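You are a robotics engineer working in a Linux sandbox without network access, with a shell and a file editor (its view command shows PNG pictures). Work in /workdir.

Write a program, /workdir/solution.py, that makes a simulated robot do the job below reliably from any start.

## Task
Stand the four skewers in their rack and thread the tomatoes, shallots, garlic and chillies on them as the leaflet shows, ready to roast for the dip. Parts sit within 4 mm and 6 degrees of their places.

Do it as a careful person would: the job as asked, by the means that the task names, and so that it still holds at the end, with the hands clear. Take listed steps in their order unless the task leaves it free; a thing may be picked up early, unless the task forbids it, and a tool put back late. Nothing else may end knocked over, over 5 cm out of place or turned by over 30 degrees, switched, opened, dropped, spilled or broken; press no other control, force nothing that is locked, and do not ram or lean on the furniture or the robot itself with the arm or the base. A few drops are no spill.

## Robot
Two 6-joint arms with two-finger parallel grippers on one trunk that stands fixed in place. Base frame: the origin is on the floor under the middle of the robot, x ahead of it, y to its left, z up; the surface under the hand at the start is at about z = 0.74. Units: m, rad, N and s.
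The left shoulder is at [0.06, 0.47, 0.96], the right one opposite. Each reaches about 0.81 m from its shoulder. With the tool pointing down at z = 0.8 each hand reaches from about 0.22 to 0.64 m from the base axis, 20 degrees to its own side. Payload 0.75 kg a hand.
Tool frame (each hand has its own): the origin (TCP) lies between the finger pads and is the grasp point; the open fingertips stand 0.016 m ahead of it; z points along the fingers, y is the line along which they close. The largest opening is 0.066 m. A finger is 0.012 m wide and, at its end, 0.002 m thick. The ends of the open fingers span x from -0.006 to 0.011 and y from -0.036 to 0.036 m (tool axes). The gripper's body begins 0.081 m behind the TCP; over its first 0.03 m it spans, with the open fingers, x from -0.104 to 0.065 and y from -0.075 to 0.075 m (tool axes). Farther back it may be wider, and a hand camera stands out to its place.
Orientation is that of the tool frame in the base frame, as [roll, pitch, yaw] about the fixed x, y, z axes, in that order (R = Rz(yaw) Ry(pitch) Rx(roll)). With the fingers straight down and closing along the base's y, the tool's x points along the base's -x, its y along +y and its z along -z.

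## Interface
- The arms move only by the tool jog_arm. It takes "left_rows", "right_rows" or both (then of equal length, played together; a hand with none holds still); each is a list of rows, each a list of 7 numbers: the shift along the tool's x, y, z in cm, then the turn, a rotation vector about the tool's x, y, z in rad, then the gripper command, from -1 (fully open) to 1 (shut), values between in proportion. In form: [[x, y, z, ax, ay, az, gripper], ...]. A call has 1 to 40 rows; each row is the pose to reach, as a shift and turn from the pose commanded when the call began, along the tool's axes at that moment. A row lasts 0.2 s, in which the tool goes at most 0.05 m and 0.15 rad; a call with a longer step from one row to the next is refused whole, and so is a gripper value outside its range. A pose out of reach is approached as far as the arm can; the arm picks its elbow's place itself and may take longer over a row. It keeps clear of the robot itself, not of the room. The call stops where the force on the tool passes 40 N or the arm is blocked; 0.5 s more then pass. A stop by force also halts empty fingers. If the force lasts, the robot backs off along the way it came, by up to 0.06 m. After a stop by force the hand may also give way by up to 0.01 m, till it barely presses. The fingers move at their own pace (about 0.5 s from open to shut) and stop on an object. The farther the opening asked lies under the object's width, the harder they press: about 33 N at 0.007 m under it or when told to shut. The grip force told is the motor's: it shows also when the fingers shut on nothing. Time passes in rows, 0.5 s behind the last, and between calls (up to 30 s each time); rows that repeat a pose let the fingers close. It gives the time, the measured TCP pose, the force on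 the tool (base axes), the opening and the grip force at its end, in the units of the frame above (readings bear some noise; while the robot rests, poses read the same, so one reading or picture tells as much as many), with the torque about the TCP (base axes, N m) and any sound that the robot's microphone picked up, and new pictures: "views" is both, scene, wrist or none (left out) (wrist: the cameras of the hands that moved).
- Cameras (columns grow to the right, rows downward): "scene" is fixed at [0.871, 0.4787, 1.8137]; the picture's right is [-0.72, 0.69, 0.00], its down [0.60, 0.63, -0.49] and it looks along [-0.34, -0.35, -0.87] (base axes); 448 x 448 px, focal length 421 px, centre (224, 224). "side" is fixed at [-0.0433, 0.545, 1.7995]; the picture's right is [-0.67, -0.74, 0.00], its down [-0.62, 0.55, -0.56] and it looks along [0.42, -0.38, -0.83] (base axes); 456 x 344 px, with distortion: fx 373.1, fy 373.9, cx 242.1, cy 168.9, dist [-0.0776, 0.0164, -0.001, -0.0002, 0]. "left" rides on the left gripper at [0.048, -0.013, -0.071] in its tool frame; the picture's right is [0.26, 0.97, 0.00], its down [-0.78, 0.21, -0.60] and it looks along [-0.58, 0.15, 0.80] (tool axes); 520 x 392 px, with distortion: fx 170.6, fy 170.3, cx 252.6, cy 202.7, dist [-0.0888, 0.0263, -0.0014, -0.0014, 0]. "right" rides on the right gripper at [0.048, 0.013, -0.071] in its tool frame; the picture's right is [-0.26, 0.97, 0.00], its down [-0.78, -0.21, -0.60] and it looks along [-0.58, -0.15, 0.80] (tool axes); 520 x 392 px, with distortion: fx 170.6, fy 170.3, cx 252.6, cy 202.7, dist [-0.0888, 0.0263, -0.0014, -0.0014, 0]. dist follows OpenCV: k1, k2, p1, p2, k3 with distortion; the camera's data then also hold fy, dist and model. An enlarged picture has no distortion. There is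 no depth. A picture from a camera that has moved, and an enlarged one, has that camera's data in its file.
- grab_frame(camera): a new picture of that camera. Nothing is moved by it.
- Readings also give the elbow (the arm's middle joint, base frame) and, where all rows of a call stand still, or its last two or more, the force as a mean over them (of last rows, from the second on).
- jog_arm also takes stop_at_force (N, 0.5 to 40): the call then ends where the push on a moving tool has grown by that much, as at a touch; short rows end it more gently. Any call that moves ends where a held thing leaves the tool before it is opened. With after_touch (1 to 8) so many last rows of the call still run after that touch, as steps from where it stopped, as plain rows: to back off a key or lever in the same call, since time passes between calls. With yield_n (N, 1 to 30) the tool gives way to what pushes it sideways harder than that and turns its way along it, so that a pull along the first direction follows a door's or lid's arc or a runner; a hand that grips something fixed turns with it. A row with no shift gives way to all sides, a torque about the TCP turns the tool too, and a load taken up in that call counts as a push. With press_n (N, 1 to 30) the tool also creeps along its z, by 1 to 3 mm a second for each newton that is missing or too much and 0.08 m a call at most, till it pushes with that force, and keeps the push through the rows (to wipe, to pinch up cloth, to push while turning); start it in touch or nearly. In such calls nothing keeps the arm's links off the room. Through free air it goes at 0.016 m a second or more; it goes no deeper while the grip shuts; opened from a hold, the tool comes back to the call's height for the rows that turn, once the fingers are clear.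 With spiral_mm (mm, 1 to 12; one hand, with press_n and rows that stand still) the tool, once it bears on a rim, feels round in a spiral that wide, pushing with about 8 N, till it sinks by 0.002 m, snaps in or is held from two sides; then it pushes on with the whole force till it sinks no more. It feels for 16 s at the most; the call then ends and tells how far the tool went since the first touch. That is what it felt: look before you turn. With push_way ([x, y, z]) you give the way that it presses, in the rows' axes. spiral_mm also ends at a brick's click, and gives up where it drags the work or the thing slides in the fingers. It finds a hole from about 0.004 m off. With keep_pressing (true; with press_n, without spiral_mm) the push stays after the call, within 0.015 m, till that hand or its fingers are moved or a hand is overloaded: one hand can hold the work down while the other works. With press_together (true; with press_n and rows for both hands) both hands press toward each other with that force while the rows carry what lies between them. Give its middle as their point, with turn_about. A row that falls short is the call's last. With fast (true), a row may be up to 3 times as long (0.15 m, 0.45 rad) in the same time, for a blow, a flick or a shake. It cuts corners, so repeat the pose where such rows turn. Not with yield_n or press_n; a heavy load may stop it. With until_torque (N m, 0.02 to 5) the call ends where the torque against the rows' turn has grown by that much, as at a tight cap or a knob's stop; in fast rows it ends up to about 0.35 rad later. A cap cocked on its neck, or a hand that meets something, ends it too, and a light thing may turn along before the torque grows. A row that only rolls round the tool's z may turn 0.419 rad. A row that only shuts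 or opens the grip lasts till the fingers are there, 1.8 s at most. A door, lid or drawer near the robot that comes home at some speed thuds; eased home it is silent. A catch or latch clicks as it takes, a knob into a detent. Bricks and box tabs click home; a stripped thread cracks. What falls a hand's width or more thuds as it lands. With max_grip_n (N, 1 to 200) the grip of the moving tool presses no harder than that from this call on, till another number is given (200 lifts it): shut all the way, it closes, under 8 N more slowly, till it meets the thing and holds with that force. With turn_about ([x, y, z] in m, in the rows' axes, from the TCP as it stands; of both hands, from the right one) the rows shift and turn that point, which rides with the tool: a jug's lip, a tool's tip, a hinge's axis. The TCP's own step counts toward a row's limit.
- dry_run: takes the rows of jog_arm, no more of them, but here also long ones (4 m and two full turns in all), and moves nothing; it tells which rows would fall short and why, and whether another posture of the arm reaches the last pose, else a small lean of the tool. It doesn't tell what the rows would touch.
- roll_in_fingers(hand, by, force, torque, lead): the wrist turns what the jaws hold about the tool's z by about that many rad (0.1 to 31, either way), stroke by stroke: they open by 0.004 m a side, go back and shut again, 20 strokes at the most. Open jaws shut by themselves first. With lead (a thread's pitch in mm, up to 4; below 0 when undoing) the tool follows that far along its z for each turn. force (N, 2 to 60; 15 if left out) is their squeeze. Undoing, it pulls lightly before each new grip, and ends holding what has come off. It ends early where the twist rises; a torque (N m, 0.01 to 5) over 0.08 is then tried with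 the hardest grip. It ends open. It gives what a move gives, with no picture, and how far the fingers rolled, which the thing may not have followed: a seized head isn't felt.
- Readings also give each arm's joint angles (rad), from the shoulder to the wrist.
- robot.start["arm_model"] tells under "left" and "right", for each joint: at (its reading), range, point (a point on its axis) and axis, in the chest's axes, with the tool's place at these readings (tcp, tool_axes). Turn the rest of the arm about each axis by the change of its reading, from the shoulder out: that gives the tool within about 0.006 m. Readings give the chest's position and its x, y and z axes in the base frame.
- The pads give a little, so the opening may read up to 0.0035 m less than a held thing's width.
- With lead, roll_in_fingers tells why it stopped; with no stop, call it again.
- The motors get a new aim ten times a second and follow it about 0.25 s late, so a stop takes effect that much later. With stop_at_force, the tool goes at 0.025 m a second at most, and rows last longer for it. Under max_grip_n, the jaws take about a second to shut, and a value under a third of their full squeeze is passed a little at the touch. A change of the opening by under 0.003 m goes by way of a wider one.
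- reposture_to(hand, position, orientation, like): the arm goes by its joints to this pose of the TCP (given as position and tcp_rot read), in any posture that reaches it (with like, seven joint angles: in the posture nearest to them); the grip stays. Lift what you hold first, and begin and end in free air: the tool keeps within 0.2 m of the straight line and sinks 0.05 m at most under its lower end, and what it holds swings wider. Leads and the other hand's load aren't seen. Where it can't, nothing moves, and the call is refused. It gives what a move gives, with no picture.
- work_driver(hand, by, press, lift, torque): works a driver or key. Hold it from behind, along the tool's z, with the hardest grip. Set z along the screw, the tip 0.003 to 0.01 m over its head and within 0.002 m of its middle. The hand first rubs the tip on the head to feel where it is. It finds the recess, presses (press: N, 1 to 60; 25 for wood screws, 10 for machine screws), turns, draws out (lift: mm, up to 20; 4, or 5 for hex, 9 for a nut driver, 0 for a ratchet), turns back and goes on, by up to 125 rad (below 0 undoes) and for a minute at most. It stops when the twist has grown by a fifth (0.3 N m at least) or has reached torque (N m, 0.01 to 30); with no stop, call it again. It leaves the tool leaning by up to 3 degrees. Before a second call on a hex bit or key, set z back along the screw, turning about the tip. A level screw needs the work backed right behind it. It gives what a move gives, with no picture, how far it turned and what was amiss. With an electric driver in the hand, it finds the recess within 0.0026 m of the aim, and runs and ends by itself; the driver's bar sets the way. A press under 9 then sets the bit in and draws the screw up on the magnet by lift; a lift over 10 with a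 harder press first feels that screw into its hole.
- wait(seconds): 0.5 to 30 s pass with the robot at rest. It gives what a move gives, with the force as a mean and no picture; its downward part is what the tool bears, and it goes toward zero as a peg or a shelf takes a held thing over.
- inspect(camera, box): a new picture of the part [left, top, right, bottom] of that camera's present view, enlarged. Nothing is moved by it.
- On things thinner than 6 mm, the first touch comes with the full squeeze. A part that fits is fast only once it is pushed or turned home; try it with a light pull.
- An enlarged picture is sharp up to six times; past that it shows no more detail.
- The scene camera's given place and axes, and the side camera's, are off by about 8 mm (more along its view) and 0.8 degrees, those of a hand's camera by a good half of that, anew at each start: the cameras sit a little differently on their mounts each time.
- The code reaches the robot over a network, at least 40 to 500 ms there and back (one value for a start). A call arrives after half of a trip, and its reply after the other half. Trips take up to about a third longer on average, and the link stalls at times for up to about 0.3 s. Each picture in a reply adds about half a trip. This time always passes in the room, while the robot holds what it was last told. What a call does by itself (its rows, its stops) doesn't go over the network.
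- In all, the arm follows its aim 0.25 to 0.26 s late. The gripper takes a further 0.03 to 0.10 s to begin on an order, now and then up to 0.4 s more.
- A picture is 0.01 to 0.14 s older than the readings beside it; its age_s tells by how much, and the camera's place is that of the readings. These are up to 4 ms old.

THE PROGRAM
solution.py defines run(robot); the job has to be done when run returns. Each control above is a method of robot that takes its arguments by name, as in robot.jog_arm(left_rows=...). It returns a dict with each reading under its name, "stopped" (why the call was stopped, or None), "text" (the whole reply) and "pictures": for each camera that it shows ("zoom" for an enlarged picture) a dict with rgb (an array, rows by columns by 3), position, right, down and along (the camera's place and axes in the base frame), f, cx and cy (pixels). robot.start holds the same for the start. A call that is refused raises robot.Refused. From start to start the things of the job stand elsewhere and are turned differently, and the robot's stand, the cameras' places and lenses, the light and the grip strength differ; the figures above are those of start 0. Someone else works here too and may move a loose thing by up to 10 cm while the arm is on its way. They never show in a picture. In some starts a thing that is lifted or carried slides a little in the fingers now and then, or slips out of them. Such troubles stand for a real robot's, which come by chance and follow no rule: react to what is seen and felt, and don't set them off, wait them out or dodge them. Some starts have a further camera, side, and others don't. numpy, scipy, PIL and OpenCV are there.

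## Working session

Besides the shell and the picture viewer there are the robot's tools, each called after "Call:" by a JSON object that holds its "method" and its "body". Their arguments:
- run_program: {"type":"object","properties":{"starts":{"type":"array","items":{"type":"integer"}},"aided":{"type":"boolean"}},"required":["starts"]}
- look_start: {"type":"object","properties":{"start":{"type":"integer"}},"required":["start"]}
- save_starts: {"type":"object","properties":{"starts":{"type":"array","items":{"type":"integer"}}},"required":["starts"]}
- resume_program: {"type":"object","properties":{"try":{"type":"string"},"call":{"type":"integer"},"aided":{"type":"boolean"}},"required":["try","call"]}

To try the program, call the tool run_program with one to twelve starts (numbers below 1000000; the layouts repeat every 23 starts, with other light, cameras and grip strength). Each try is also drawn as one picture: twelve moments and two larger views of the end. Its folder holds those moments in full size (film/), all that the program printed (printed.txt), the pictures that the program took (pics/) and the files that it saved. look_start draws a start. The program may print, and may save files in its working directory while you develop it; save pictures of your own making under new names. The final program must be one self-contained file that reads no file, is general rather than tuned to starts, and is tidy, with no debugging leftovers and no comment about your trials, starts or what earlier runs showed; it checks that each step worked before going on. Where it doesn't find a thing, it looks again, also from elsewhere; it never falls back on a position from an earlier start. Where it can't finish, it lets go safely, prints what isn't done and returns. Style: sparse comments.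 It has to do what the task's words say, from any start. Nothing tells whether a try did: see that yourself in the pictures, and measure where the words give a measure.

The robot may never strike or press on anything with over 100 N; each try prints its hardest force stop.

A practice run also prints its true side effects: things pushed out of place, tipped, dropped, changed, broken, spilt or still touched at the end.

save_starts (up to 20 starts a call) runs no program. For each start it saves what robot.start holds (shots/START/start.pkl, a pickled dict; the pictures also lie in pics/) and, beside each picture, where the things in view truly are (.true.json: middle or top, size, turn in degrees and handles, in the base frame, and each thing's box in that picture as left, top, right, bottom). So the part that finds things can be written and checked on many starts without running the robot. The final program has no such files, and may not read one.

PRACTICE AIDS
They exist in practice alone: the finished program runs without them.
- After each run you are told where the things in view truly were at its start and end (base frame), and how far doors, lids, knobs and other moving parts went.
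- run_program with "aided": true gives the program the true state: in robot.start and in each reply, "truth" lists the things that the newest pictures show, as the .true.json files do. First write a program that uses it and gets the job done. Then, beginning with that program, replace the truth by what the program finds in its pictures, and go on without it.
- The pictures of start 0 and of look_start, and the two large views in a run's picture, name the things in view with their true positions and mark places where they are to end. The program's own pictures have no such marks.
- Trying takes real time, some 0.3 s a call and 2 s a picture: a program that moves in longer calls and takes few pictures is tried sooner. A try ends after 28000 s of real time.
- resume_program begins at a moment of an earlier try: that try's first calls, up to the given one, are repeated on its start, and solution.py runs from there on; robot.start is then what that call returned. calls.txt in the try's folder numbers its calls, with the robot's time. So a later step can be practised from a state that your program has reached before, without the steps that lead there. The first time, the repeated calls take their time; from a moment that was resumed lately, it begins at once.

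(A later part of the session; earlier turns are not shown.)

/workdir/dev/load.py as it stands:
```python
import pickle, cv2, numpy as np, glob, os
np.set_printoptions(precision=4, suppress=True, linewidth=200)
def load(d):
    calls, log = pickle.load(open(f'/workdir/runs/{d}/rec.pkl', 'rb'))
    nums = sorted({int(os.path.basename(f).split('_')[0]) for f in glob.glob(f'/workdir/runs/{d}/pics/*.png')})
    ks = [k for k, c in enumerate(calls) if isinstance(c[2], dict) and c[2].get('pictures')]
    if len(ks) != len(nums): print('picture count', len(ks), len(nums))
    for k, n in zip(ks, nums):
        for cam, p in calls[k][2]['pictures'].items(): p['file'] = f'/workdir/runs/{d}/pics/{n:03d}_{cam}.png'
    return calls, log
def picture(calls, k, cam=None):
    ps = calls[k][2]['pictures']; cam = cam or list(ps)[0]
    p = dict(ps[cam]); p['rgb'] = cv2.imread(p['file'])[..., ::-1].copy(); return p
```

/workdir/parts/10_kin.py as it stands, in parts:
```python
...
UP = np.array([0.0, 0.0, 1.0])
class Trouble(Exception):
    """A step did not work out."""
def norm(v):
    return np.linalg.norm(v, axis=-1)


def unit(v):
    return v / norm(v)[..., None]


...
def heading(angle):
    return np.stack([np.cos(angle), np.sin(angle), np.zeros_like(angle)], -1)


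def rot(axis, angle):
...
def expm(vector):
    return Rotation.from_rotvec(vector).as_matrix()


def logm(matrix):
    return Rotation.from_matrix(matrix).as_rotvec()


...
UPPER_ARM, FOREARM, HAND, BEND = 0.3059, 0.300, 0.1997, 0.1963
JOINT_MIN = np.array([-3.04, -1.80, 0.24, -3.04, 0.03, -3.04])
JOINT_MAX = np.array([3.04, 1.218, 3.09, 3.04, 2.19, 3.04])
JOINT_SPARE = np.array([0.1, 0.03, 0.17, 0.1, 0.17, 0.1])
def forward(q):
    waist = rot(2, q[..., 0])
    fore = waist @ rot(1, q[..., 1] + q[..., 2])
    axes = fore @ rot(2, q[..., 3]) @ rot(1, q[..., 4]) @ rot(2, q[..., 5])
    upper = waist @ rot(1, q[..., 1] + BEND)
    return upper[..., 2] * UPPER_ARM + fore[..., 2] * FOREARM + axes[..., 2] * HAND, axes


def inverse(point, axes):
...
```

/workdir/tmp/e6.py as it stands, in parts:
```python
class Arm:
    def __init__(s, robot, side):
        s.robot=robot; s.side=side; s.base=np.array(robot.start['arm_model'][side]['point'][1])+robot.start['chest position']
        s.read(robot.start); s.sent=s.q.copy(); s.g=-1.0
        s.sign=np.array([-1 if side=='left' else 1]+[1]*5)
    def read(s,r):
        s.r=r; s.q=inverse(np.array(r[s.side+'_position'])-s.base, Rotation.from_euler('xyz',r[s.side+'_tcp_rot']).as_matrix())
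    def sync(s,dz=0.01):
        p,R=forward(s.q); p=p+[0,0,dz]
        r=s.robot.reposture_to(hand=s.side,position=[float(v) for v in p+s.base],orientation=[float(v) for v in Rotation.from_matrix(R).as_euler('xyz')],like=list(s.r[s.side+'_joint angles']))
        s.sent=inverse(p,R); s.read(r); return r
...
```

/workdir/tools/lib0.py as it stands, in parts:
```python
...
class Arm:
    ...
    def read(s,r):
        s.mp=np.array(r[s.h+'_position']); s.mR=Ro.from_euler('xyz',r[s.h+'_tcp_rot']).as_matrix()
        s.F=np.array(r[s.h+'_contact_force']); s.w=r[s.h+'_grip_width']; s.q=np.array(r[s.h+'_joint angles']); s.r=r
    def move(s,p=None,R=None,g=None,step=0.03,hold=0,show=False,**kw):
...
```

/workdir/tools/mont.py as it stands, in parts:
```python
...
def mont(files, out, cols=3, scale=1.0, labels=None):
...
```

View /workdir/tmp/a.png

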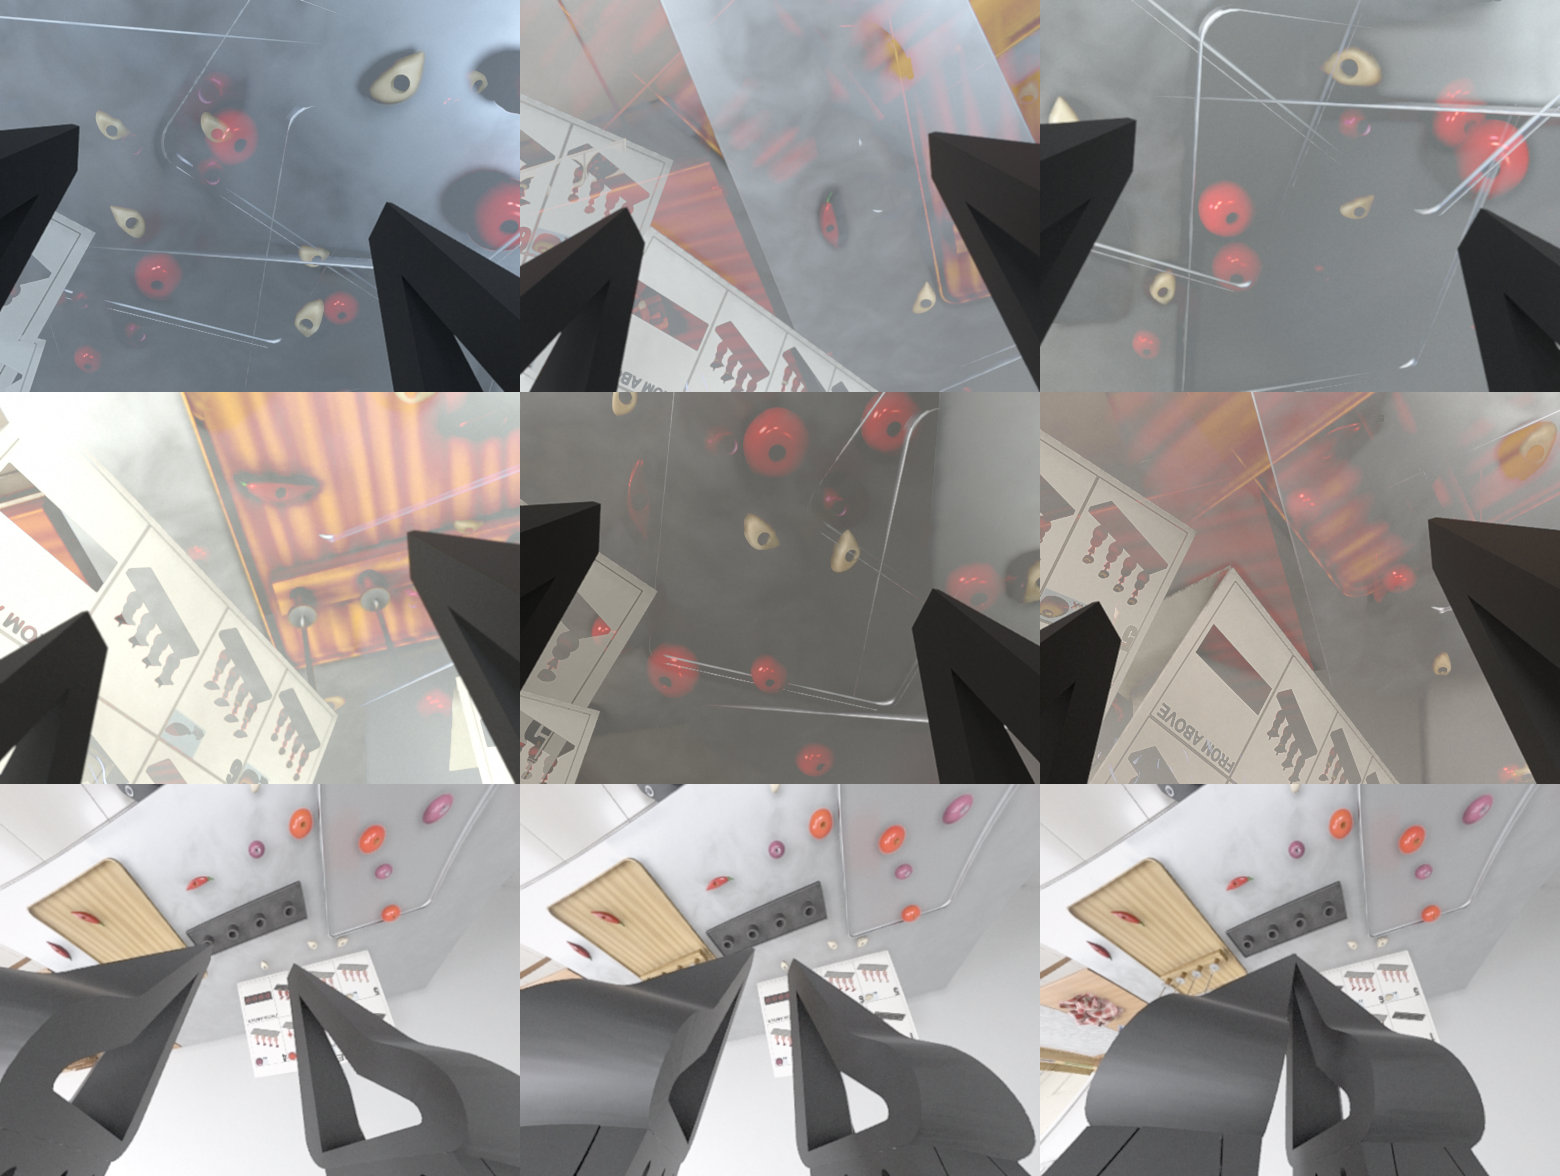

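```bash
cd /workdir
cat > parts/20_arm.py <<'E'


# Joint friction and sag, in rad at a typical load.
FRICTION = np.array([3.5, 19.0, 9.0, 3.8, 4.8, 4.2]) / 1000
SAG = np.array([0.0, -22.5, -6.0, 0.0, 0.0, 0.0]) / 1000
WIDEST = 0.0661
FINGERTIP = np.array([0.006, 0.0, 0.016])


def joint_loads(q):
    elbow = UPPER_ARM * np.sin(q[..., 1] + BEND)
    fore = FOREARM * np.sin(q[..., 1] + q[..., 2])
    tip = norm(forward(q)[0][..., :2])
    loads = np.ones(q.shape)
    loads[..., 1] = (2.5 * elbow + 1.5 * fore + tip) / 1.225
    loads[..., 2] = (1.5 * fore + tip - elbow) / 0.75
    return loads


class Arm:
    """One arm. Poses are true ones: its errors are learnt by calibrate()."""

    def __init__(self, robot, side):
        self.robot, self.side = robot, side
        start = robot.start
        self.base = np.array(start['arm_model'][side]['point'][1]) + start['chest position']
        self.errors = np.zeros(15)
        self.white = np.zeros(2)
        self.lag_error = np.zeros((2, 6))
        self.opening = WIDEST
        self.read(start)
        self.sent = self.q.copy()
        picture = start['pictures'][side]
        point, axes = forward(self.q)
        self.mount = axes.T @ (picture['position'] - point - self.base), axes.T @ picture_axes(picture)

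    def read(self, reply):
        self.reply = reply
        axes = Rotation.from_euler('xyz', reply[self.side + '_tcp_rot']).as_matrix()
        self.q = inverse(np.array(reply[self.side + '_position']) - self.base, axes)
        self.width = reply[self.side + '_grip_width']

    def pose(self, q=None):
        point, axes = forward((self.q if q is None else q) + self.errors[:6])
        return point + self.base + self.errors[6:9], axes

    def joints(self, point, axes):
        return inverse(point - self.base - self.errors[6:9], axes) - self.errors[:6]

    def eye(self):
        """The camera's place and axes in the tool frame."""
        return self.mount[0] + self.errors[9:12], expm(self.errors[12:]) @ self.mount[1]

    def spare(self, point, axes):
        """How far the pose lies inside the joint ranges; 1 is comfortable, 0 the limit."""
        q = self.joints(point, axes)
        return (np.minimum(q - JOINT_MIN, JOINT_MAX - q) / JOINT_SPARE).min(-1)

    def resync(self):
        point, axes = forward(self.q + SAG * joint_loads(self.q))
        self.sent = inverse(point, axes)
        self.read(self.robot.reposture_to(
            hand=self.side, position=(point + self.base).tolist(),
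            orientation=Rotation.from_matrix(axes).as_euler('xyz').tolist(),
            like=list(self.reply[self.side + '_joint angles'])))

    def send(self, aims, **options):
        """Plays joint aims as rows; returns why it was stopped, or None."""
        path = [self.sent]
        for aim in np.clip(aims, JOINT_MIN, JOINT_MAX):
            (a, b), (first, second) = forward(np.array([path[-1], aim]))
            count = int(max(norm(b - a) / 0.042, norm(logm(first.T @ second)) / 0.135)) + 1
            path.extend(np.linspace(path[-1], aim, count + 1)[1:])
        grip = float(np.clip(1 - 2 * self.opening / WIDEST, -1, 1))
        for k in range(0, len(path) - 1, 40):
            part = np.array(path[k:k + 41])
            points, axes = forward(part)
            rows = np.c_[100 * (points[1:] - points[0]) @ axes[0], logm(axes[0].T @ axes[1:]),
                         np.full(len(part) - 1, grip)]
            self.read(self.robot.jog_arm(**{self.side + '_rows': rows.tolist()}, **options))
            self.sent = part[-1]
            if self.reply['stopped']:
                self.sent = self.q.copy()
                return self.reply['stopped']
        return None

    def follow(self, path, **options):
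        """Moves along joint readings, leading each joint by its friction."""
        path = np.vstack([self.q, path])
        way = np.zeros(path.shape)
        for k in range(1, len(path)):
            ahead = path[min(k + 1, len(path) - 1)] - path[k - 1]
            way[k] = np.clip(way[k - 1] + ahead / 0.0015, -1, 1)
        loads = joint_loads(path)
        lead = loads * SAG + np.abs(loads) * FRICTION * way
        learnt = np.maximum(way, 0) * self.lag_error[1] + np.maximum(-way, 0) * self.lag_error[0]
        aims = path + lead + learnt
        stopped = self.send(aims[[*range(1, len(path)), -1]], **options)
        if not stopped:
            moved = (np.abs(way[-1]) == 1) & (way[-1] * (self.q - path[0]) > 0.001)
            for joint in np.flatnonzero(moved):
                seen = np.clip(self.sent[joint] - self.q[joint] - lead[-1, joint], -0.008, 0.008)
                row = self.lag_error[int(way[-1, joint] > 0)]
                row[joint] += 0.4 * (seen - row[joint])
        return stopped

    def line(self, point, axes, step=0.03):
        """Joint path along a straight line."""
        start, start_axes = self.pose()
        turn = logm(start_axes.T @ axes)
        count = int(max(norm(point - start) / step, norm(turn) / 0.1)) + 1
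        t = np.linspace(0, 1, count + 1)[1:, None]
        return self.joints(start + t * (point - start), start_axes @ expm(t * turn))

    def move(self, point, axes, step=0.03, **options):
        return self.follow(self.line(point, axes, step), **options)

    def settle(self, point, axes, tolerance=0.001, tries=6):
        """Corrects until the tool is within tolerance; returns what is left."""
        for attempt in range(tries + 1):
            here, here_axes = self.pose()
            left = max(norm((here - point) * [1, 1, 0.6]), 0.04 * norm(logm(here_axes.T @ axes)))
            if left < tolerance or attempt == tries or self.move(point, axes):
                return left

    def rest(self, rows=1, **options):
        """Holds still with no push on the joints, so that they don't creep."""
        return self.send([self.q + SAG * joint_loads(self.q)] * rows, **options)

    def set_opening(self, opening, **options):
        self.opening = opening
        return self.rest(3, **options)

    def look(self, point=None, span=0.1):
        """A picture; with a point, enlarged to show that span around it."""
        if point is None:
            return View(self, self.robot.grab_frame(camera=self.side)['pictures'][self.side])
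        whole = View(self, self.robot.start['pictures'][self.side], self.q)
        ring = whole.project(point + span / 2 * heading(np.arange(8) * np.pi / 4) @ whole.axes.T)
        low, high = ring.min(0), ring.max(0)
        half = whole.size / 2 * np.clip(((high - low) / whole.size).max(), 1 / 6, 1)
        middle = np.clip((low + high) / 2, half, whole.size - half)
        box = np.round(np.r_[middle - half, middle + half]).astype(int).tolist()
        return View(self, self.robot.inspect(camera=self.side, box=box)['pictures']['zoom'])
E
cat > parts/30_vision.py <<'E'


def picture_axes(picture):
    u, _, v = np.linalg.svd(np.c_[picture['right'], picture['down'], picture['along']])
    return u @ v


def ramp(x, low, high):
    return np.clip((x - low) / (high - low), 0, 1)


def chroma(rgb, white):
    """Redness and yellowness against grey."""
    logs = np.log(rgb + 10)
    return logs[..., 0] - logs[..., 1] - white[0], logs[..., 1] - logs[..., 2] - white[1]


def is_red(a, b, light):
    return ramp(a - np.maximum(b - 0.35, 0), 0.4, 0.75) * ramp(b, -0.13, -0.03)


def is_purple(a, b, light):
    return ramp(a, 0.2, 0.42) * ramp(b, -0.03, -0.12)


def is_cream(a, b, light):
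    return ramp(b, 0.05, 0.12) * ramp(b, 0.4, 0.28) * ramp(a, 0.3, 0.2) * ramp(a, -0.03, 0.03)


def is_wood(a, b, light):
    return ramp(b, 0.22, 0.38) * ramp(a, 0.75, 0.55) * ramp(a, 0.0, 0.12)


def is_brown(a, b, light):
    return ramp(a, 0.28, 0.42) * ramp(b, 0.2, 0.35)


def is_grey(a, b, light):
    return ramp(np.hypot(a, b), 0.25, 0.1)


def is_darker(a, b, light):
    low, high = light.min(-1, keepdims=True), light.max(-1, keepdims=True)
    return ramp(light, high + 1, low) * is_grey(a, b, light)


FINGER = np.array([[0.0065, 0, 0.0165], [-0.0065, 0, 0.0165], [0.0065, 0.003, 0.0165], [-0.0065, 0.003, 0.0165],
                   [0.013, 0, -0.052], [-0.021, 0, -0.052], [0.013, 0.040, -0.038], [-0.019, 0.040, -0.038],
                   [0.013, 0.040, -0.06], [-0.021, 0.040, -0.06], [0.013, 0, -0.06], [-0.021, 0, -0.06]])


def fingers(width):
    return [(FINGER + [0, width / 2, 0]) * [1, side, 1] for side in (1, -1)]


class View:
    """A picture of a hand camera with its calibrated place."""

    def __init__(self, arm, picture, q=None):
        self.arm, self.width = arm, arm.width
        self.rgb = picture['rgb']
        self.size = np.array(self.rgb.shape[1::-1])
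        self.focal = np.array([picture['f'], picture.get('fy', picture['f'])])
        self.centre = np.array([picture['cx'], picture['cy']]) - 0.5
        self.dist = np.array(picture.get('dist', np.zeros(5)), float)
        if q is None:
            axes = picture_axes(picture) @ arm.mount[1].T
            q = inverse(picture['position'] - axes @ arm.mount[0] - arm.base, axes)
        self.q = q
        self.place()

    def place(self):
        self.tool = point, axes = self.arm.pose(self.q)
        eye, eye_axes = self.arm.eye()
        self.point, self.axes = point + axes @ eye, axes @ eye_axes
        self.__dict__.pop('hidden', None)

    @cached_property
    def smooth(self):
        return cv2.GaussianBlur(self.rgb.astype(np.float32), (0, 0), 0.6 if self.focal[0] < 300 else 1.0)

    @cached_property
    def hidden(self):
        """Mask of the fingers and the picture's border."""
        mask = np.zeros(self.size[::-1], np.uint8)
        for finger in fingers(self.width):
            corners = self.tool[0] + finger @ self.tool[1].T
            outline = self.project(silhouette(self, corners, 80)[0])
            cv2.fillPoly(mask, [np.clip(outline, -3000, 3000).round().astype(np.int32)], 1)
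        reach = 2 * int(self.focal[0] / 130 + 1) + 1
        mask = cv2.dilate(mask, np.ones((reach, reach), np.uint8))
        mask[:2] = mask[-2:] = mask[:, :2] = mask[:, -2:] = 1
        return mask > 0

    def flat(self, points):
        local = (points - self.point) @ self.axes
        return np.clip(local[..., :2] / np.maximum(local[..., 2:], 0.002), -20, 20)

    def project(self, points):
        xy = self.flat(points)
        k1, k2, p1, p2, _ = self.dist
        r2 = np.minimum((xy ** 2).sum(-1, keepdims=True), 6)
        skew = 2 * xy.prod(-1, keepdims=True) * [p1, p2] + (r2 + 2 * xy ** 2) * [p2, p1]
        return self.centre + self.focal * (xy * (1 + k1 * r2 + k2 * r2 ** 2) + skew)

    def rays(self, pixels):
        """Directions in the camera frame."""
        seen = ((np.asarray(pixels, float) - self.centre) / self.focal).reshape(-1, 1, 2)
        xy = cv2.undistortPointsIter(seen, np.eye(3), self.dist, None, None, (cv2.TERM_CRITERIA_COUNT, 25, 0))
        return unit(np.c_[xy[:, 0], np.ones(len(xy))])

    def at_height(self, rays, z):
        world = rays @ self.axes.T
        return self.point + world * ((z - self.point[2]) / np.minimum(world[..., 2], -1e-3))[..., None]

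    def sees(self, points):
        pixels = np.clip(self.project(points).round(), 0, self.size - 1).astype(int)
        return ~self.hidden[pixels[..., 1], pixels[..., 0]]

    def sample(self, pixels):
        pixels = pixels.astype(np.float32)
        return cv2.remap(self.smooth, pixels[..., 0], pixels[..., 1], cv2.INTER_LINEAR,
                         borderMode=cv2.BORDER_REPLICATE)


def silhouette(view, points, count):
    """Points along the outline of a convex body, and the outline's direction there."""
    flat = view.flat(points)
    ring = cv2.convexHull(flat.astype(np.float32), returnPoints=False)[:, 0]
    ring = np.r_[ring, ring[0]]
    length = np.r_[0, np.cumsum(norm(np.diff(flat[ring], axis=0)))]
    at = (np.arange(count) + 0.5) / count * length[-1]
    k = np.clip(np.searchsorted(length, at) - 1, 0, len(ring) - 2)
    t = ((at - length[k]) / (length[k + 1] - length[k] + 1e-12))[:, None]
    first, second = points[ring[k]], points[ring[k + 1]]
    near, far = (np.maximum((p - view.point) @ view.axes[:, 2:], 0.002) for p in (first, second))
    t = t * near / (t * near + (1 - t) * far)
    return first + t * (second - first), (second - first) / (norm(second - first)[:, None] + 1e-12)


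def find_edges(view, pixels, normals, reach, colour):
    """Offsets and strengths of the likeliest edges across an outline."""
    inset = 2 if view.focal[0] < 300 else 3
    steps = np.arange(-reach - inset, reach + inset + 1)
    rgb = view.sample(pixels[:, None] + normals[:, None] * steps[:, None])
    light = rgb.mean(-1)
    channels = np.stack([light, 1.2 * (rgb[..., 0] - rgb[..., 1]), 1.8 * (rgb[..., 1] - rgb[..., 2])], -1)
    slope = norm(np.gradient(channels, axis=1))
    before, here, after = (slope[:, inset + k:len(steps) - inset + k] for k in (-1, 0, 1))
    contrast = here / (light[:, inset:-inset] + 25)
    strength = contrast / (contrast + 0.02) * (here >= before) * (here > after)
    if colour:
        like = colour(*chroma(rgb, view.arm.white), light)
        strength *= (0.1 + 0.9 * like[:, :-2 * inset]) * (1 - 0.55 * like[:, 2 * inset:])
    offsets = steps[inset:-inset] + 0.5 * (before - after) / np.minimum(before + after - 2 * here, -1e-6)
    best = np.argsort(-strength, axis=1)[:, :5]
    return np.take_along_axis(offsets, best, 1), np.take_along_axis(strength, best, 1)


Part = namedtuple('Part', 'points colour count')
Fit = namedtuple('Fit', 'point axes score count spread')


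def measure(views, parts, point, axes, sigma):
    """Edges near a model's outline: their offsets in metres and how these change with the pose."""
    found = []
    for view in views:
        for part in parts:
            points, along = silhouette(view, point + part.points @ axes.T, part.count)
            keep = view.sees(points)
            if keep.sum() < 2:
                continue
            points, along = points[keep], along[keep]
            pixels = view.project(points)
            flow = np.stack([view.project(points + 1e-5 * e) - pixels for e in np.eye(3)], -1) / 1e-5
            tangent = np.einsum('kij,kj->ki', flow, along)
            normals = tangent[:, ::-1] * [1, -1] / (norm(tangent)[:, None] + 1e-9)
            push = np.einsum('ki,kij->kj', normals, flow)
            pixel = 1 / (norm(push) + 1e-9)
            jacobian = np.c_[push, np.cross(points - point, push)] * pixel[:, None]
            reach = int(np.clip((2.5 * norm(jacobian * sigma) / pixel).max() + 3, 4, 90))
            offsets, strengths = find_edges(view, pixels, normals, reach, part.colour)
            found.append((jacobian, offsets * pixel[:, None], strengths, np.maximum(0.7 * pixel, 0.0003)))
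    return [np.concatenate(column) for column in zip(*found)]


def fit(views, parts, point, axes, sigma, rounds=3):
    """Fits a model's outline to the pictures. sigma: how far each of the six pose values may be off."""
    sigma = np.asarray(sigma, float)
    trials = np.random.default_rng(0).normal(size=(400, 6))
    trials[0] = 0
    total, search = np.zeros(6), sigma
    result = Fit(point, axes, 0.0, 0, sigma)
    for turn in range(rounds):
        edges = measure(views, parts, result.point, result.axes, search)
        if not edges or len(edges[0]) < 8:
            return Fit(point, axes, 0.0, 0, sigma)
        jacobian, offsets, strengths, noise = edges
        step, scale, loose = np.zeros(6), 1.0, norm(jacobian * search)
        for _ in range(3 if turn < rounds - 1 else 0):
            steps = step + trials * search * scale
            gaps = (steps @ jacobian.T)[..., None] - offsets
            width = (noise + 0.25 * scale * loose)[:, None]
            scores = (strengths / (1 + (gaps / width) ** 2)).max(-1).mean(-1)
            step = steps[np.argmax(scores - 0.004 * (((total + steps) / sigma) ** 2).sum(-1))]
            scale *= 0.4
        for widen in (2.5, 2, 1.5, 1, 1):
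            gaps = offsets - (jacobian @ step)[:, None]
            match = strengths / (1 + (gaps / (widen * noise[:, None])) ** 2) ** 2
            pick = np.arange(len(gaps)), match.argmax(1)
            weight = match[pick] / noise ** 2
            normal = (jacobian.T * weight) @ jacobian + np.diag(1 / sigma ** 2)
            step = np.linalg.solve(normal, (jacobian.T * weight) @ offsets[pick] - total / sigma ** 2)
        total += step
        score = (ramp(strengths, 0.1, 0.35) * (np.abs(gaps) < 1.5 * noise[:, None])).max(1).mean()
        result = Fit(result.point + step[:3], expm(step[3:]) @ result.axes, score, len(gaps),
                     np.sqrt(np.diag(np.linalg.inv(normal))))
        search = 0.3 * search
    return result


def blobs(view, colour):
    """Patches of a colour: direction, angular radius, length over width and yellowness of each."""
    a, b = chroma(view.smooth, view.arm.white)
    mask = ((colour(a, b, None) > 0.5) & (view.smooth.max(-1) > 45) & ~view.hidden).astype(np.uint8)
    mask = cv2.morphologyEx(mask, cv2.MORPH_CLOSE, np.ones((3, 3), np.uint8))
    edge = cv2.dilate(view.hidden.astype(np.uint8), np.ones((3, 3), np.uint8))
    found = []
    for outline in cv2.findContours(mask, cv2.RETR_EXTERNAL, cv2.CHAIN_APPROX_NONE)[0]:
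        outline = outline[:, 0]
        if len(outline) < 10 or edge[outline[:, 1], outline[:, 0]].any():
            continue
        rays = view.rays(outline)
        middle = unit(rays.mean(0))
        across = unit(np.cross(middle, [0, 1, 0]))
        plane = np.array([across, np.cross(middle, across)])
        flat = (rays @ plane.T / (rays @ middle)[:, None]).astype(np.float32)
        m = cv2.moments(cv2.convexHull(flat) * 1000)
        if m['m00'] < 1:
            continue
        low, high = np.linalg.eigvalsh([[m['mu20'], m['mu11']], [m['mu11'], m['mu02']]])
        ray = unit(middle + np.array([m['m10'], m['m01']]) / m['m00'] / 1000 @ plane)
        found.append((ray, np.sqrt(m['m00'] / np.pi) / 1000, np.sqrt(high / max(low, 1e-9)),
                      np.median(b[outline[:, 1], outline[:, 0]])))
    return found
E
sed -i '1i from collections import namedtuple\nfrom functools import cached_property\n' parts/10_kin.py
cat >> dev/load.py <<'E'
def lib(*names):
    g={}
    for f in sorted(glob.glob('/workdir/parts/*.py')):
        if not names or os.path.basename(f)[:2] in names: exec(compile(open(f).read(),f,'exec'),g)
    return g
class Fake:
    def __init__(s,calls):
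        s.start=dict(calls[0][2]); s.start['pictures']={c:picture(calls,0,c) for c in ('left','right')}
def view_of(G,arms,calls,k,side):
    a=arms[side]
    j=k
    while side+'_grip_width' not in calls[j][2]: j-=1
    a.read(calls[j][2]); return G['View'](a,picture(calls,k))
E
cat > tmp/t1.py <<'E'
import sys; sys.path.insert(0,'dev'); sys.path.insert(0,'tools'); from load import *; from mont import mont
G=lib(); globals().update(G)
rows={}
for s in (0,2,3,5,8,12,14,18):
    calls,log=load(f'011_start{s}'); rb=Fake(calls); arms={h:Arm(rb,h) for h in('left','right')}; T=rb.start['truth']
    for h in arms:
        vs=[view_of(G,arms,calls,l[2],h) for l in log if l[1]=='survey' and l[0]==h]
        rgb=np.array([v.smooth[:200:4,::4] for v in vs]); a,b=chroma(rgb,[0,0]); m=(rgb[...,1]>80)&(rgb.max(-1)<245)&(np.hypot(a,b)<0.2); arms[h].white=np.array([np.median(a[m]),np.median(b[m])])
        for v in vs:
            for col in (is_red,is_purple,is_cream):
                for ray,r,el,y in blobs(v,col):
                    P=v.at_height(ray,0.752); d=norm(P-v.point)
                    if not(0.2<P[0]<0.8 and -0.55<P[1]<0.75) or d>0.55: continue
                    t=min(T,key=lambda t:norm(P-t['centre'])); name=t['name'] if norm(P-t['centre'])<0.035 else 'other'
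                    rows.setdefault((col.__name__,name),[]).append((r*d*1000,el,y,norm(P-t['centre'])*1000))
for k,v in sorted(rows.items()): print(k,len(v),*[np.round(np.percentile(np.array(v)[:,j],[2,10,50,90,98]),2) for j in range(3)])
ims=[]
for k in [l[2] for l in log if l[1]=='grip' and l[0]=='left']:
    v=view_of(G,arms,calls,k,'left'); im=(255*(v.rgb[...,::-1]/255)**0.6).astype(np.uint8); cv2.drawContours(im,cv2.findContours(v.hidden.astype(np.uint8),cv2.RETR_LIST,1)[0],-1,(0,255,0),1); ims.append(im)
mont(ims,'tmp/a.png',2,1.0,['']*12)
E
python3 tmp/t1.py
```

```text
('is_cream', 'garlic clove') 168 [ 7.52  9.22 10.8  11.92 12.55] [1.13 1.24 1.49 1.65 1.85] [0.09 0.09 0.1  0.1  0.1 ]
('is_cream', 'other') 444 [ 1.29  2.06  8.64 15.36 18.25] [1.04 1.11 1.53 4.61 9.57] [0.09 0.09 0.22 0.33 0.34]
('is_cream', 'shallot') 2 [8.74 8.77 8.93 9.09 9.12] [1.19 1.21 1.28 1.35 1.37] [0.1 0.1 0.1 0.1 0.1]
('is_cream', 'skewer rack') 1 [6.62 6.62 6.62 6.62 6.62] [2.31 2.31 2.31 2.31 2.31] [0.11 0.11 0.11 0.11 0.11]
('is_cream', 'small tomato') 1 [6.28 6.28 6.28 6.28 6.28] [1.18 1.18 1.18 1.18 1.18] [0.1 0.1 0.1 0.1 0.1]
('is_purple', 'other') 37 [ 5.53  9.52 12.32 13.44 14.46] [1.03 1.06 1.11 1.26 1.37] [-0.18 -0.16 -0.15 -0.14 -0.12]
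('is_purple', 'shallot') 207 [ 8.68 10.37 12.61 13.85 14.41] [1.04 1.06 1.11 1.21 1.41] [-0.17 -0.16 -0.15 -0.14 -0.13]
('is_purple', 'small tomato') 4 [10.74 10.76 11.   11.99 12.26] [1.05 1.05 1.07 1.08 1.09] [-0.16 -0.16 -0.15 -0.15 -0.15]
('is_red', 'garlic clove') 1 [18.72 18.72 18.72 18.72 18.72] [1.05 1.05 1.05 1.05 1.05] [0.13 0.13 0.13 0.13 0.13]
('is_red', 'other') 334 [ 2.28  4.18 12.24 18.3  19.85] [1.01 1.04 2.67 3.24 3.78] [-0.    0.01  0.11  0.31  0.35]
('is_red', 'small tomato') 150 [15.6  17.09 18.66 20.01 20.83] [1.   1.01 1.03 1.07 1.14] [0.08 0.1  0.12 0.15 0.17]
```

View /workdir/tmp/a.png

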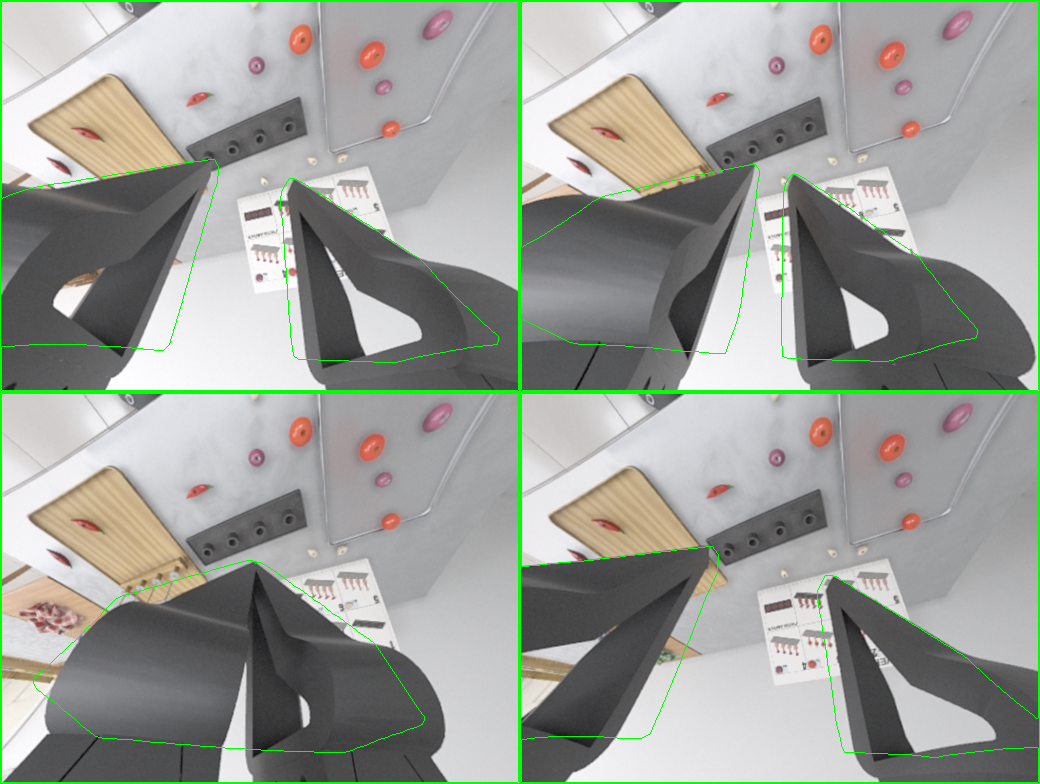

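```bash
cd /workdir
cat > parts/40_models.py <<'E'


TABLE = 0.740
PLATE = 0.005


def circle(radius, z, count=24):
    return radius * heading(np.arange(count) * 2 * np.pi / count) + z * UP


class Kind:
    """A vegetable's shape in mm, about the middle of its hole, with its point towards +x."""

    def __init__(self, name, colour, period, patch, slender, outline, profile, mouth):
        self.name, self.colour, self.period = name, colour, period
        self.patch, self.slender = patch, slender
        outline = np.reshape(outline, (-1, 2))
        self.points = np.array([(x * s, y * s, z) for z, s in np.reshape(profile, (-1, 2))
                                for x, y in outline]) / 1000
        self.half = self.points[:, 2].max()
        self.reach = norm(self.points[:, :2]).max()
        self.body = Part(self.points, colour, 60)
        self.mouth = Part(circle(*np.divide(mouth, 1000)), None, 20)


E
cat > parts/41_shapes.py <<'E'
_e=lambda a,b:circle(1,0,24)[:,:2]*[a,b]
_p=lambda h:[(h*np.sin(t),np.cos(t)) for t in np.linspace(-1.35,1.35,11)]
TOMATO = Kind('tomato', is_red, 0, (14.5, 22.5), (1, 1.3), _e(20,20), _p(17), (4.5, 16))
SHALLOT = Kind('shallot', is_purple, np.pi, (9, 16), (1, 1.5), _e(15.5,14), _p(13.8), (4.5, 13))
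GARLIC = Kind('garlic', is_cream, 2 * np.pi, (7.5, 13.5), (1, 2.1), _e(16,10), _p(8.7), (4.5, 8))
CHILLI = Kind('chilli', is_red, 2 * np.pi, (8, 15.5), (1.45, 4.6), _e(28,7.5), _p(7.2), (4.5, 7))
KINDS = TOMATO, SHALLOT, GARLIC, CHILLI
E
cat > parts/50_calib.py <<'E'


Sighting = namedtuple('Sighting', 'view kind ray noise')
ERROR_SIZES = np.r_[[0.025] * 6, [0.005] * 3, [0.004] * 3, [0.007] * 3]


def on_table(point):
    return 0.2 < point[0] < 0.83 and -0.62 < point[1] < 0.8


def sightings(view, kinds=KINDS):
    found = []
    for colour in dict.fromkeys(kind.colour for kind in kinds):
        for ray, radius, slender, yellow in blobs(view, colour):
            for kind in kinds:
                point = view.at_height(ray, TABLE + kind.half + PLATE / 2)
                far = norm(point - view.point)
                if (kind.colour is colour and far < 0.75 and on_table(point)
                        and kind.patch[0] < 1000 * radius * far < kind.patch[1]
                        and kind.slender[0] <= slender < kind.slender[1]):
                    found.append(Sighting(view, kind, ray, 0.001 + 0.002 * far + 0.1 * kind.reach * (kind.period > 4)))
    return found


def ground(sighting):
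    return sighting.view.at_height(sighting.ray, TABLE + sighting.kind.half + PLATE / 2)


def cluster(seen, points, radius):
    """Groups the sightings of one thing, nearest views first."""
    groups = []
    for k in np.argsort([norm(p - s.view.point) for s, p in zip(seen, points)]):
        s, point = seen[k], points[k]
        gaps = [norm(np.mean(points[g[:4]], 0) - point)
                if seen[g[0]].kind is s.kind and all(seen[j].view is not s.view for j in g) else 1
                for g in groups]
        if gaps and min(gaps) < radius * max(1, norm(point - s.view.point) / 0.35):
            groups[np.argmin(gaps)].append(k)
        else:
            groups.append([k])
    return [[seen[k] for k in g] for g in groups if len(g) >= 3]


def adjust(arms, groups, tips):
    """Bundle adjustment of the arms' errors and the things' places; returns the places and misfits."""
    seen = [s for g in groups for s in g]
    thing = np.repeat(np.arange(len(groups)), [len(g) for g in groups])
    rays, noise = np.array([s.ray for s in seen]), np.array([s.noise for s in seen])
    joints = np.array([s.view.q for s in seen])
    mine = [np.array([s.view.arm is arm for s in seen]) for arm in arms]
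    start = np.array([np.median([ground(s) for s in g], 0) for g in groups])
    leeway = np.array([0.05, 0.05, 0.004])

    def misfits(x):
        places = start + x[15 * len(arms):].reshape(-1, 3) * leeway
        local, extra = np.zeros(rays.shape), []
        for k, arm in enumerate(arms):
            arm.errors = x[15 * k:15 * k + 15] * ERROR_SIZES
            point, axes = arm.pose(joints[mine[k]])
            eye, eye_axes = arm.eye()
            local[mine[k]] = (np.einsum('ki,kij->kj', places[thing[mine[k]]] - point, axes) - eye) @ eye_axes
            for corner, ray in tips[arm]:
                extra.extend(np.cross((corner - eye) @ eye_axes, ray) / 0.0002)
        return places, np.cross(local, rays), extra

    def residuals(x):
        _, gaps, extra = misfits(x)
        gaps = gaps / noise[:, None]
        size = norm(gaps)[:, None] + 1e-9
        return np.r_[(gaps * np.sqrt(4 * np.log1p(size ** 2 / 4)) / size).ravel(), extra, x]

    first = np.r_[np.concatenate([arm.errors / ERROR_SIZES for arm in arms]), np.zeros(start.size)]
    places, gaps, _ = misfits(least_squares(residuals, first, ftol=1e-4, max_nfev=25).x)
    for view in {s.view for s in seen}:
        view.place()
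    return places, norm(gaps)


def fingertips(views):
    """The fingertips' upper corners: where they are on the tool and in which direction they are seen."""
    view = views[0]
    light = cv2.GaussianBlur(np.max([v.rgb.max(-1) for v in views], 0).astype(np.float32), (0, 0), 0.7)
    dark = (light < np.mean(np.percentile(light, [3, 40]))).astype(np.uint8)
    dark = cv2.morphologyEx(dark, cv2.MORPH_OPEN, np.ones((2, 2), np.uint8), anchor=(0, 0))
    pixels = np.argwhere(dark)[:, ::-1]
    found = []
    for side in (1, -1):
        corner = FINGERTIP + [0, side * view.width / 2, 0]
        expected, outward = view.project(view.tool[0] + np.array([corner, corner + [0.004, -0.002 * side, 0]])
                                         @ view.tool[1].T)
        near = pixels[norm(pixels - expected) < 0.2 * view.focal[0]]
        if len(near) > 50:
            height = near @ unit(outward - expected)
            found.append((corner, view.rays(near[height > height.max() - 1].mean(0))[0]))
    return found


def grey_point(views):
    rgb = np.array([view.smooth[:200:4, ::4] for view in views])
    a, b = chroma(rgb, (0, 0))
    grey = (rgb[..., 1] > 70) & (rgb.max(-1) < 245) & (np.hypot(a, b) < 0.2)
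    return np.array([np.median(a[grey]), np.median(b[grey])])


def fit_piece(views, kind, point, yaw, sigma):
    """Best fit of an upright vegetable; tries all headings if yaw is None."""
    parts = [kind.body]
    if yaw is None and kind.period:
        starts = np.arange(0, kind.period, np.pi / 4)
        fits = [fit(views, parts, point, rot(2, a), np.r_[sigma[:5], 0.25], 2) for a in starts]
        best = max(fits, key=lambda f: f.score)
        return fit(views, parts, best.point, best.axes, np.r_[sigma[:5], 0.1])
    return fit(views, parts, point, rot(2, yaw or 0.0), sigma)


def calibrate(arms, views, tips):
    """Learns the arms' errors from the vegetables seen in many postures; returns these vegetables."""
    seen = {arm: [s for view in views[arm] for s in sightings(view)] for arm in arms}
    maps = []
    for arm in arms:
        for radius in (0.03, 0.02, 0.01):
            groups = cluster(seen[arm], np.array([ground(s) for s in seen[arm]]), radius)
            if len(groups) < 4:
                raise Trouble('too few vegetables seen to check the arms by')
            places, _ = adjust([arm], groups, tips)
        maps.append([(g[0].kind, p) for g, p in zip(groups, places)])
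    shifts = np.array([p - o for kind, p in maps[0] for other, o in maps[1] if kind is other and norm(p - o) < 0.1])
    shift = shifts[np.argmax(np.exp(-(norm(shifts - shifts[:, None]) / 0.015) ** 2).sum(1))]
    both = seen[arms[0]] + seen[arms[1]]
    for radius in (0.018, 0.008):
        points = np.array([ground(s) + shift * (s.view.arm is arms[1]) for s in both])
        groups, shift = cluster(both, points, radius), 0
        places, _ = adjust(arms, groups, tips)
    exact = []
    for group, place in zip(groups, places):
        kind = group[0].kind
        near = sorted(group, key=lambda s: norm(s.view.point - place))[:5]
        whole = fit_piece([s.view for s in near], kind, place, None, [0.003] * 3 + [0.01] * 3)
        rays = []
        for s in group:
            own = fit([s.view], [kind.body], whole.point, whole.axes, [0.0015] * 3 + [0.002] * 3, 2)
            local = (own.point - s.view.point) @ s.view.axes
            if own.score > 0.7 and own.count > 50:
                rays.append(Sighting(s.view, kind, unit(local), 0.00015 + 0.0006 * norm(local)))
        if len(rays) >= 2:
            exact.append((rays, whole.axes))
    places, gaps = adjust(arms, [rays for rays, _ in exact], tips)
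    return [(rays[0].kind, place, axes) for (rays, axes), place in zip(exact, places)], gaps
E
cat > tmp/t2.py <<'E'
import sys,time; sys.path.insert(0,'dev'); sys.path.insert(0,'tools'); from load import *; from mont import mont
G=lib(); globals().update(G)
def setup(s,usetips=True):
    calls,log=load(f'011_start{s}'); rb=Fake(calls); arms={h:Arm(rb,h) for h in('left','right')}; T=rb.start['truth']
    views={};tips={}
    for h,a in arms.items():
        views[a]=[view_of(G,arms,calls,l[2],h) for l in log if l[1]=='survey' and l[0]==h]; a.white=grey_point(views[a])
        tips[a]=fingertips([view_of(G,arms,calls,l[2],h) for l in log if l[1]=='fing' and l[0]==h])
    things,gaps=calibrate(list(arms.values()),views,tips if usetips else {a:[] for a in tips})
    return calls,log,arms,T,views,tips,things,gaps
def align(things,T):
    A=[];B=[];K=[]
    for k,p,ax in things:
        t=min(T,key=lambda t:norm(p-t['centre']))
        if norm(p-t['centre'])<0.035 and k.name in t['name'] and k.name!='garlic': A.append(p); B.append([*t['centre'][:2],t['foot_top_z'][0]+k.half])
    A=np.array(A);B=np.array(B)
    f=least_squares(lambda x:((B@rot(2,x[3]).T+x[:3])-A).ravel()*1000,np.zeros(4),loss='soft_l1',f_scale=0.5); return f.x,f.fun.reshape(-1,3)
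if __name__=='__main__':
  for s in (0,2,3,5,8,12,14,18):
    t0=time.time(); calls,log,arms,T,views,tips,things,gaps=setup(s,len(sys.argv)<2)
    x,e=align(things,T)
    print(s,'%.1fs'%(time.time()-t0),[sum(t[0] is k for t in things) for k in KINDS],len(gaps),'gap',np.round(np.percentile(gaps,[50,90])*1000,2),'align',np.round(x*1000,1),'rms',np.round(e.std(0),2))
    for a in arms.values():
        eye,ax=a.eye(); r=[ax@ray for c,ray in tips[a]]
        f=least_squares(lambda x:np.r_[np.cross(np.array([x[0],0.033,x[1]])-eye,r[0]),np.cross(np.array([x[0],-0.033,x[1]])-eye,r[1])]*1000,[0,0.01])
        print('   ',a.side,np.round(np.degrees(a.errors[:6]),1),np.round(a.errors[6:12]*1000,1),np.round(np.degrees(a.errors[12:]),1),'tip',np.round(f.x*1000,1),'%.2f'%norm(f.fun))
E
python3 tmp/t2.py notips
```

```text
0 9.5s [4, 4, 4, 4] 118 gap [0.31 0.77] align [-0.4  0.3 -0.5 -1. ] rms [0.27 0.38 0.89]
    left [ 0.5 -0.4  0.1 -1.6  0.3 -1.1] [ 0.4  1.1 -3.4 -0.1  1.6  3.2] [ 0.2 -0.1 -0.1] tip [ 8.7 14.6] 0.56
    right [ 0.1  0.1 -0.6 -0.4  1.   0.9] [-0.4 -1.  -1.9  1.3 -2.9 -2.1] [ 0.1 -0.1  0.1] tip [ 9.2 15.7] 0.60
2 7.0s [4, 4, 4, 4] 119 gap [0.33 0.8 ] align [ 3.6 -1.5  0.  18.7] rms [0.4  0.25 0.85]
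    left [ 1.7 -1.1  1.2 -2.4  0.8 -4.3] [ 1.7  2.2 -2.4  2.4  3.3 -0.6] [-0.2  0.1 -0.4] tip [ 9.  15.3] 0.57
    right [ 0.4 -0.1 -0.9  2.1 -1.6 -1.2] [-1.6 -2.2 -2.3  0.3 -2.4  0.3] [ 0.1 -0.2 -0.1] tip [ 8.2 13.6] 1.43
3 6.6s [4, 4, 4, 4] 119 gap [0.26 0.64] align [ 7.4 -0.8 -0.  -4.3] rms [0.21 0.24 1.87]
    left [ 0.2  0.1 -0.5 -1.1 -1.8  0.2] [ 0.2 -0.5 -3.3  0.2 -2.3  3.7] [-0.1  0.1  0. ] tip [ 8.6 14.1] 0.44
    right [ 0.1 -0.   0.1 -1.2 -1.1 -0.1] [-0.1  0.6 -0.1 -0.1  4.5 -2.8] [ 0.3 -0.3 -0. ] tip [ 8.5 15.2] 0.61
5 6.4s [4, 4, 4, 4] 119 gap [0.29 0.84] align [ 1.4  1.2  0.9 -3.6] rms [0.41 0.62 1.18]
    left [ 0.3  0.2 -0.3 -1.8 -0.3 -1.5] [ 0.   1.8  0.5  3.8  4.  -6.6] [-0.   0.1 -0.2] tip [ 9.1 14.3] 0.36
    right [-0.4  0.   0.   0.5 -0.1  1.8] [ 0.1 -1.8 -1.   5.9  0.5 -7.1] [0.5 0.  0.1] tip [10.6 16. ] 1.34
8 6.0s [4, 4, 4, 4] 99 gap [0.38 1.01] align [ 1.7 -1.1  0.3 -1.5] rms [0.15 0.7  0.74]
    left [ 0.6  0.5  0.2 -2.1 -1.7  1.6] [0.5 0.  5.5 0.7 2.7 0.1] [ 0.4 -0.8  0.1] tip [ 9.7 15.4] 1.20
    right [ 0.1  0.2  0.3 -0.7 -0.9 -0.7] [-0.5  0.   0.1 -1.9  4.8 -0.8] [ 0.2  0.2 -0.1] tip [ 8.5 12.3] 0.98
12 6.8s [4, 4, 4, 4] 128 gap [0.39 0.95] align [-5.4 -1.8  1.7  1.2] rms [0.5  0.45 1.43]
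    left [ 1.   0.5 -0.3 -2.5  2.5 -1.8] [ 1.7 -1.3  1.6  1.5  1.8  3.6] [-0.8 -0.3 -0.2] tip [ 8.4 13.5] 0.12
    right [ 1.3  0.2  0.1 -3.9  0.3 -0.2] [-1.7  1.3 -2.2  5.9 -1.5 -1.7] [-0.1 -0.1  0. ] tip [ 9.8 14.7] 1.10
14 5.8s [4, 4, 4, 4] 106 gap [0.33 0.84] align [ 8.  -2.3  0.6 10.4] rms [0.4  0.7  0.49]
    left [ 1.2  0.1 -0.1 -2.2 -0.5 -3. ] [ 1.6  0.7  0.5 -2.4 -2.   4.1] [ 0.  -0.1 -0.2] tip [ 9.1 14.3] 0.45
    right [ 0.9  0.  -0.7 -1.6 -2.6  0.9] [-1.6 -0.7 -4.9  2.9  1.3 -2.2] [0.  0.  0.1] tip [ 8.3 13.4] 0.37
18 5.2s [4, 4, 4, 4] 97 gap [0.31 0.85] align [-1.9  2.4 -1.1 -6.8] rms [0.25 0.41 1.26]
    left [-2.   0.1 -0.2  5.4 -0.5  3.7] [-1.5 -1.6 -1.6 -1.5  2.3  8.2] [ 0.3 -0.8  0.3] tip [ 9.  15.2] 0.70
    right [ 0.   0.5 -0.6 -1.2  2.8  2. ] [ 1.6  1.7  3.1  2.9 -4.2 -3.3] [0.5 0.2 0.2] tip [ 9.9 14. ] 1.97
```

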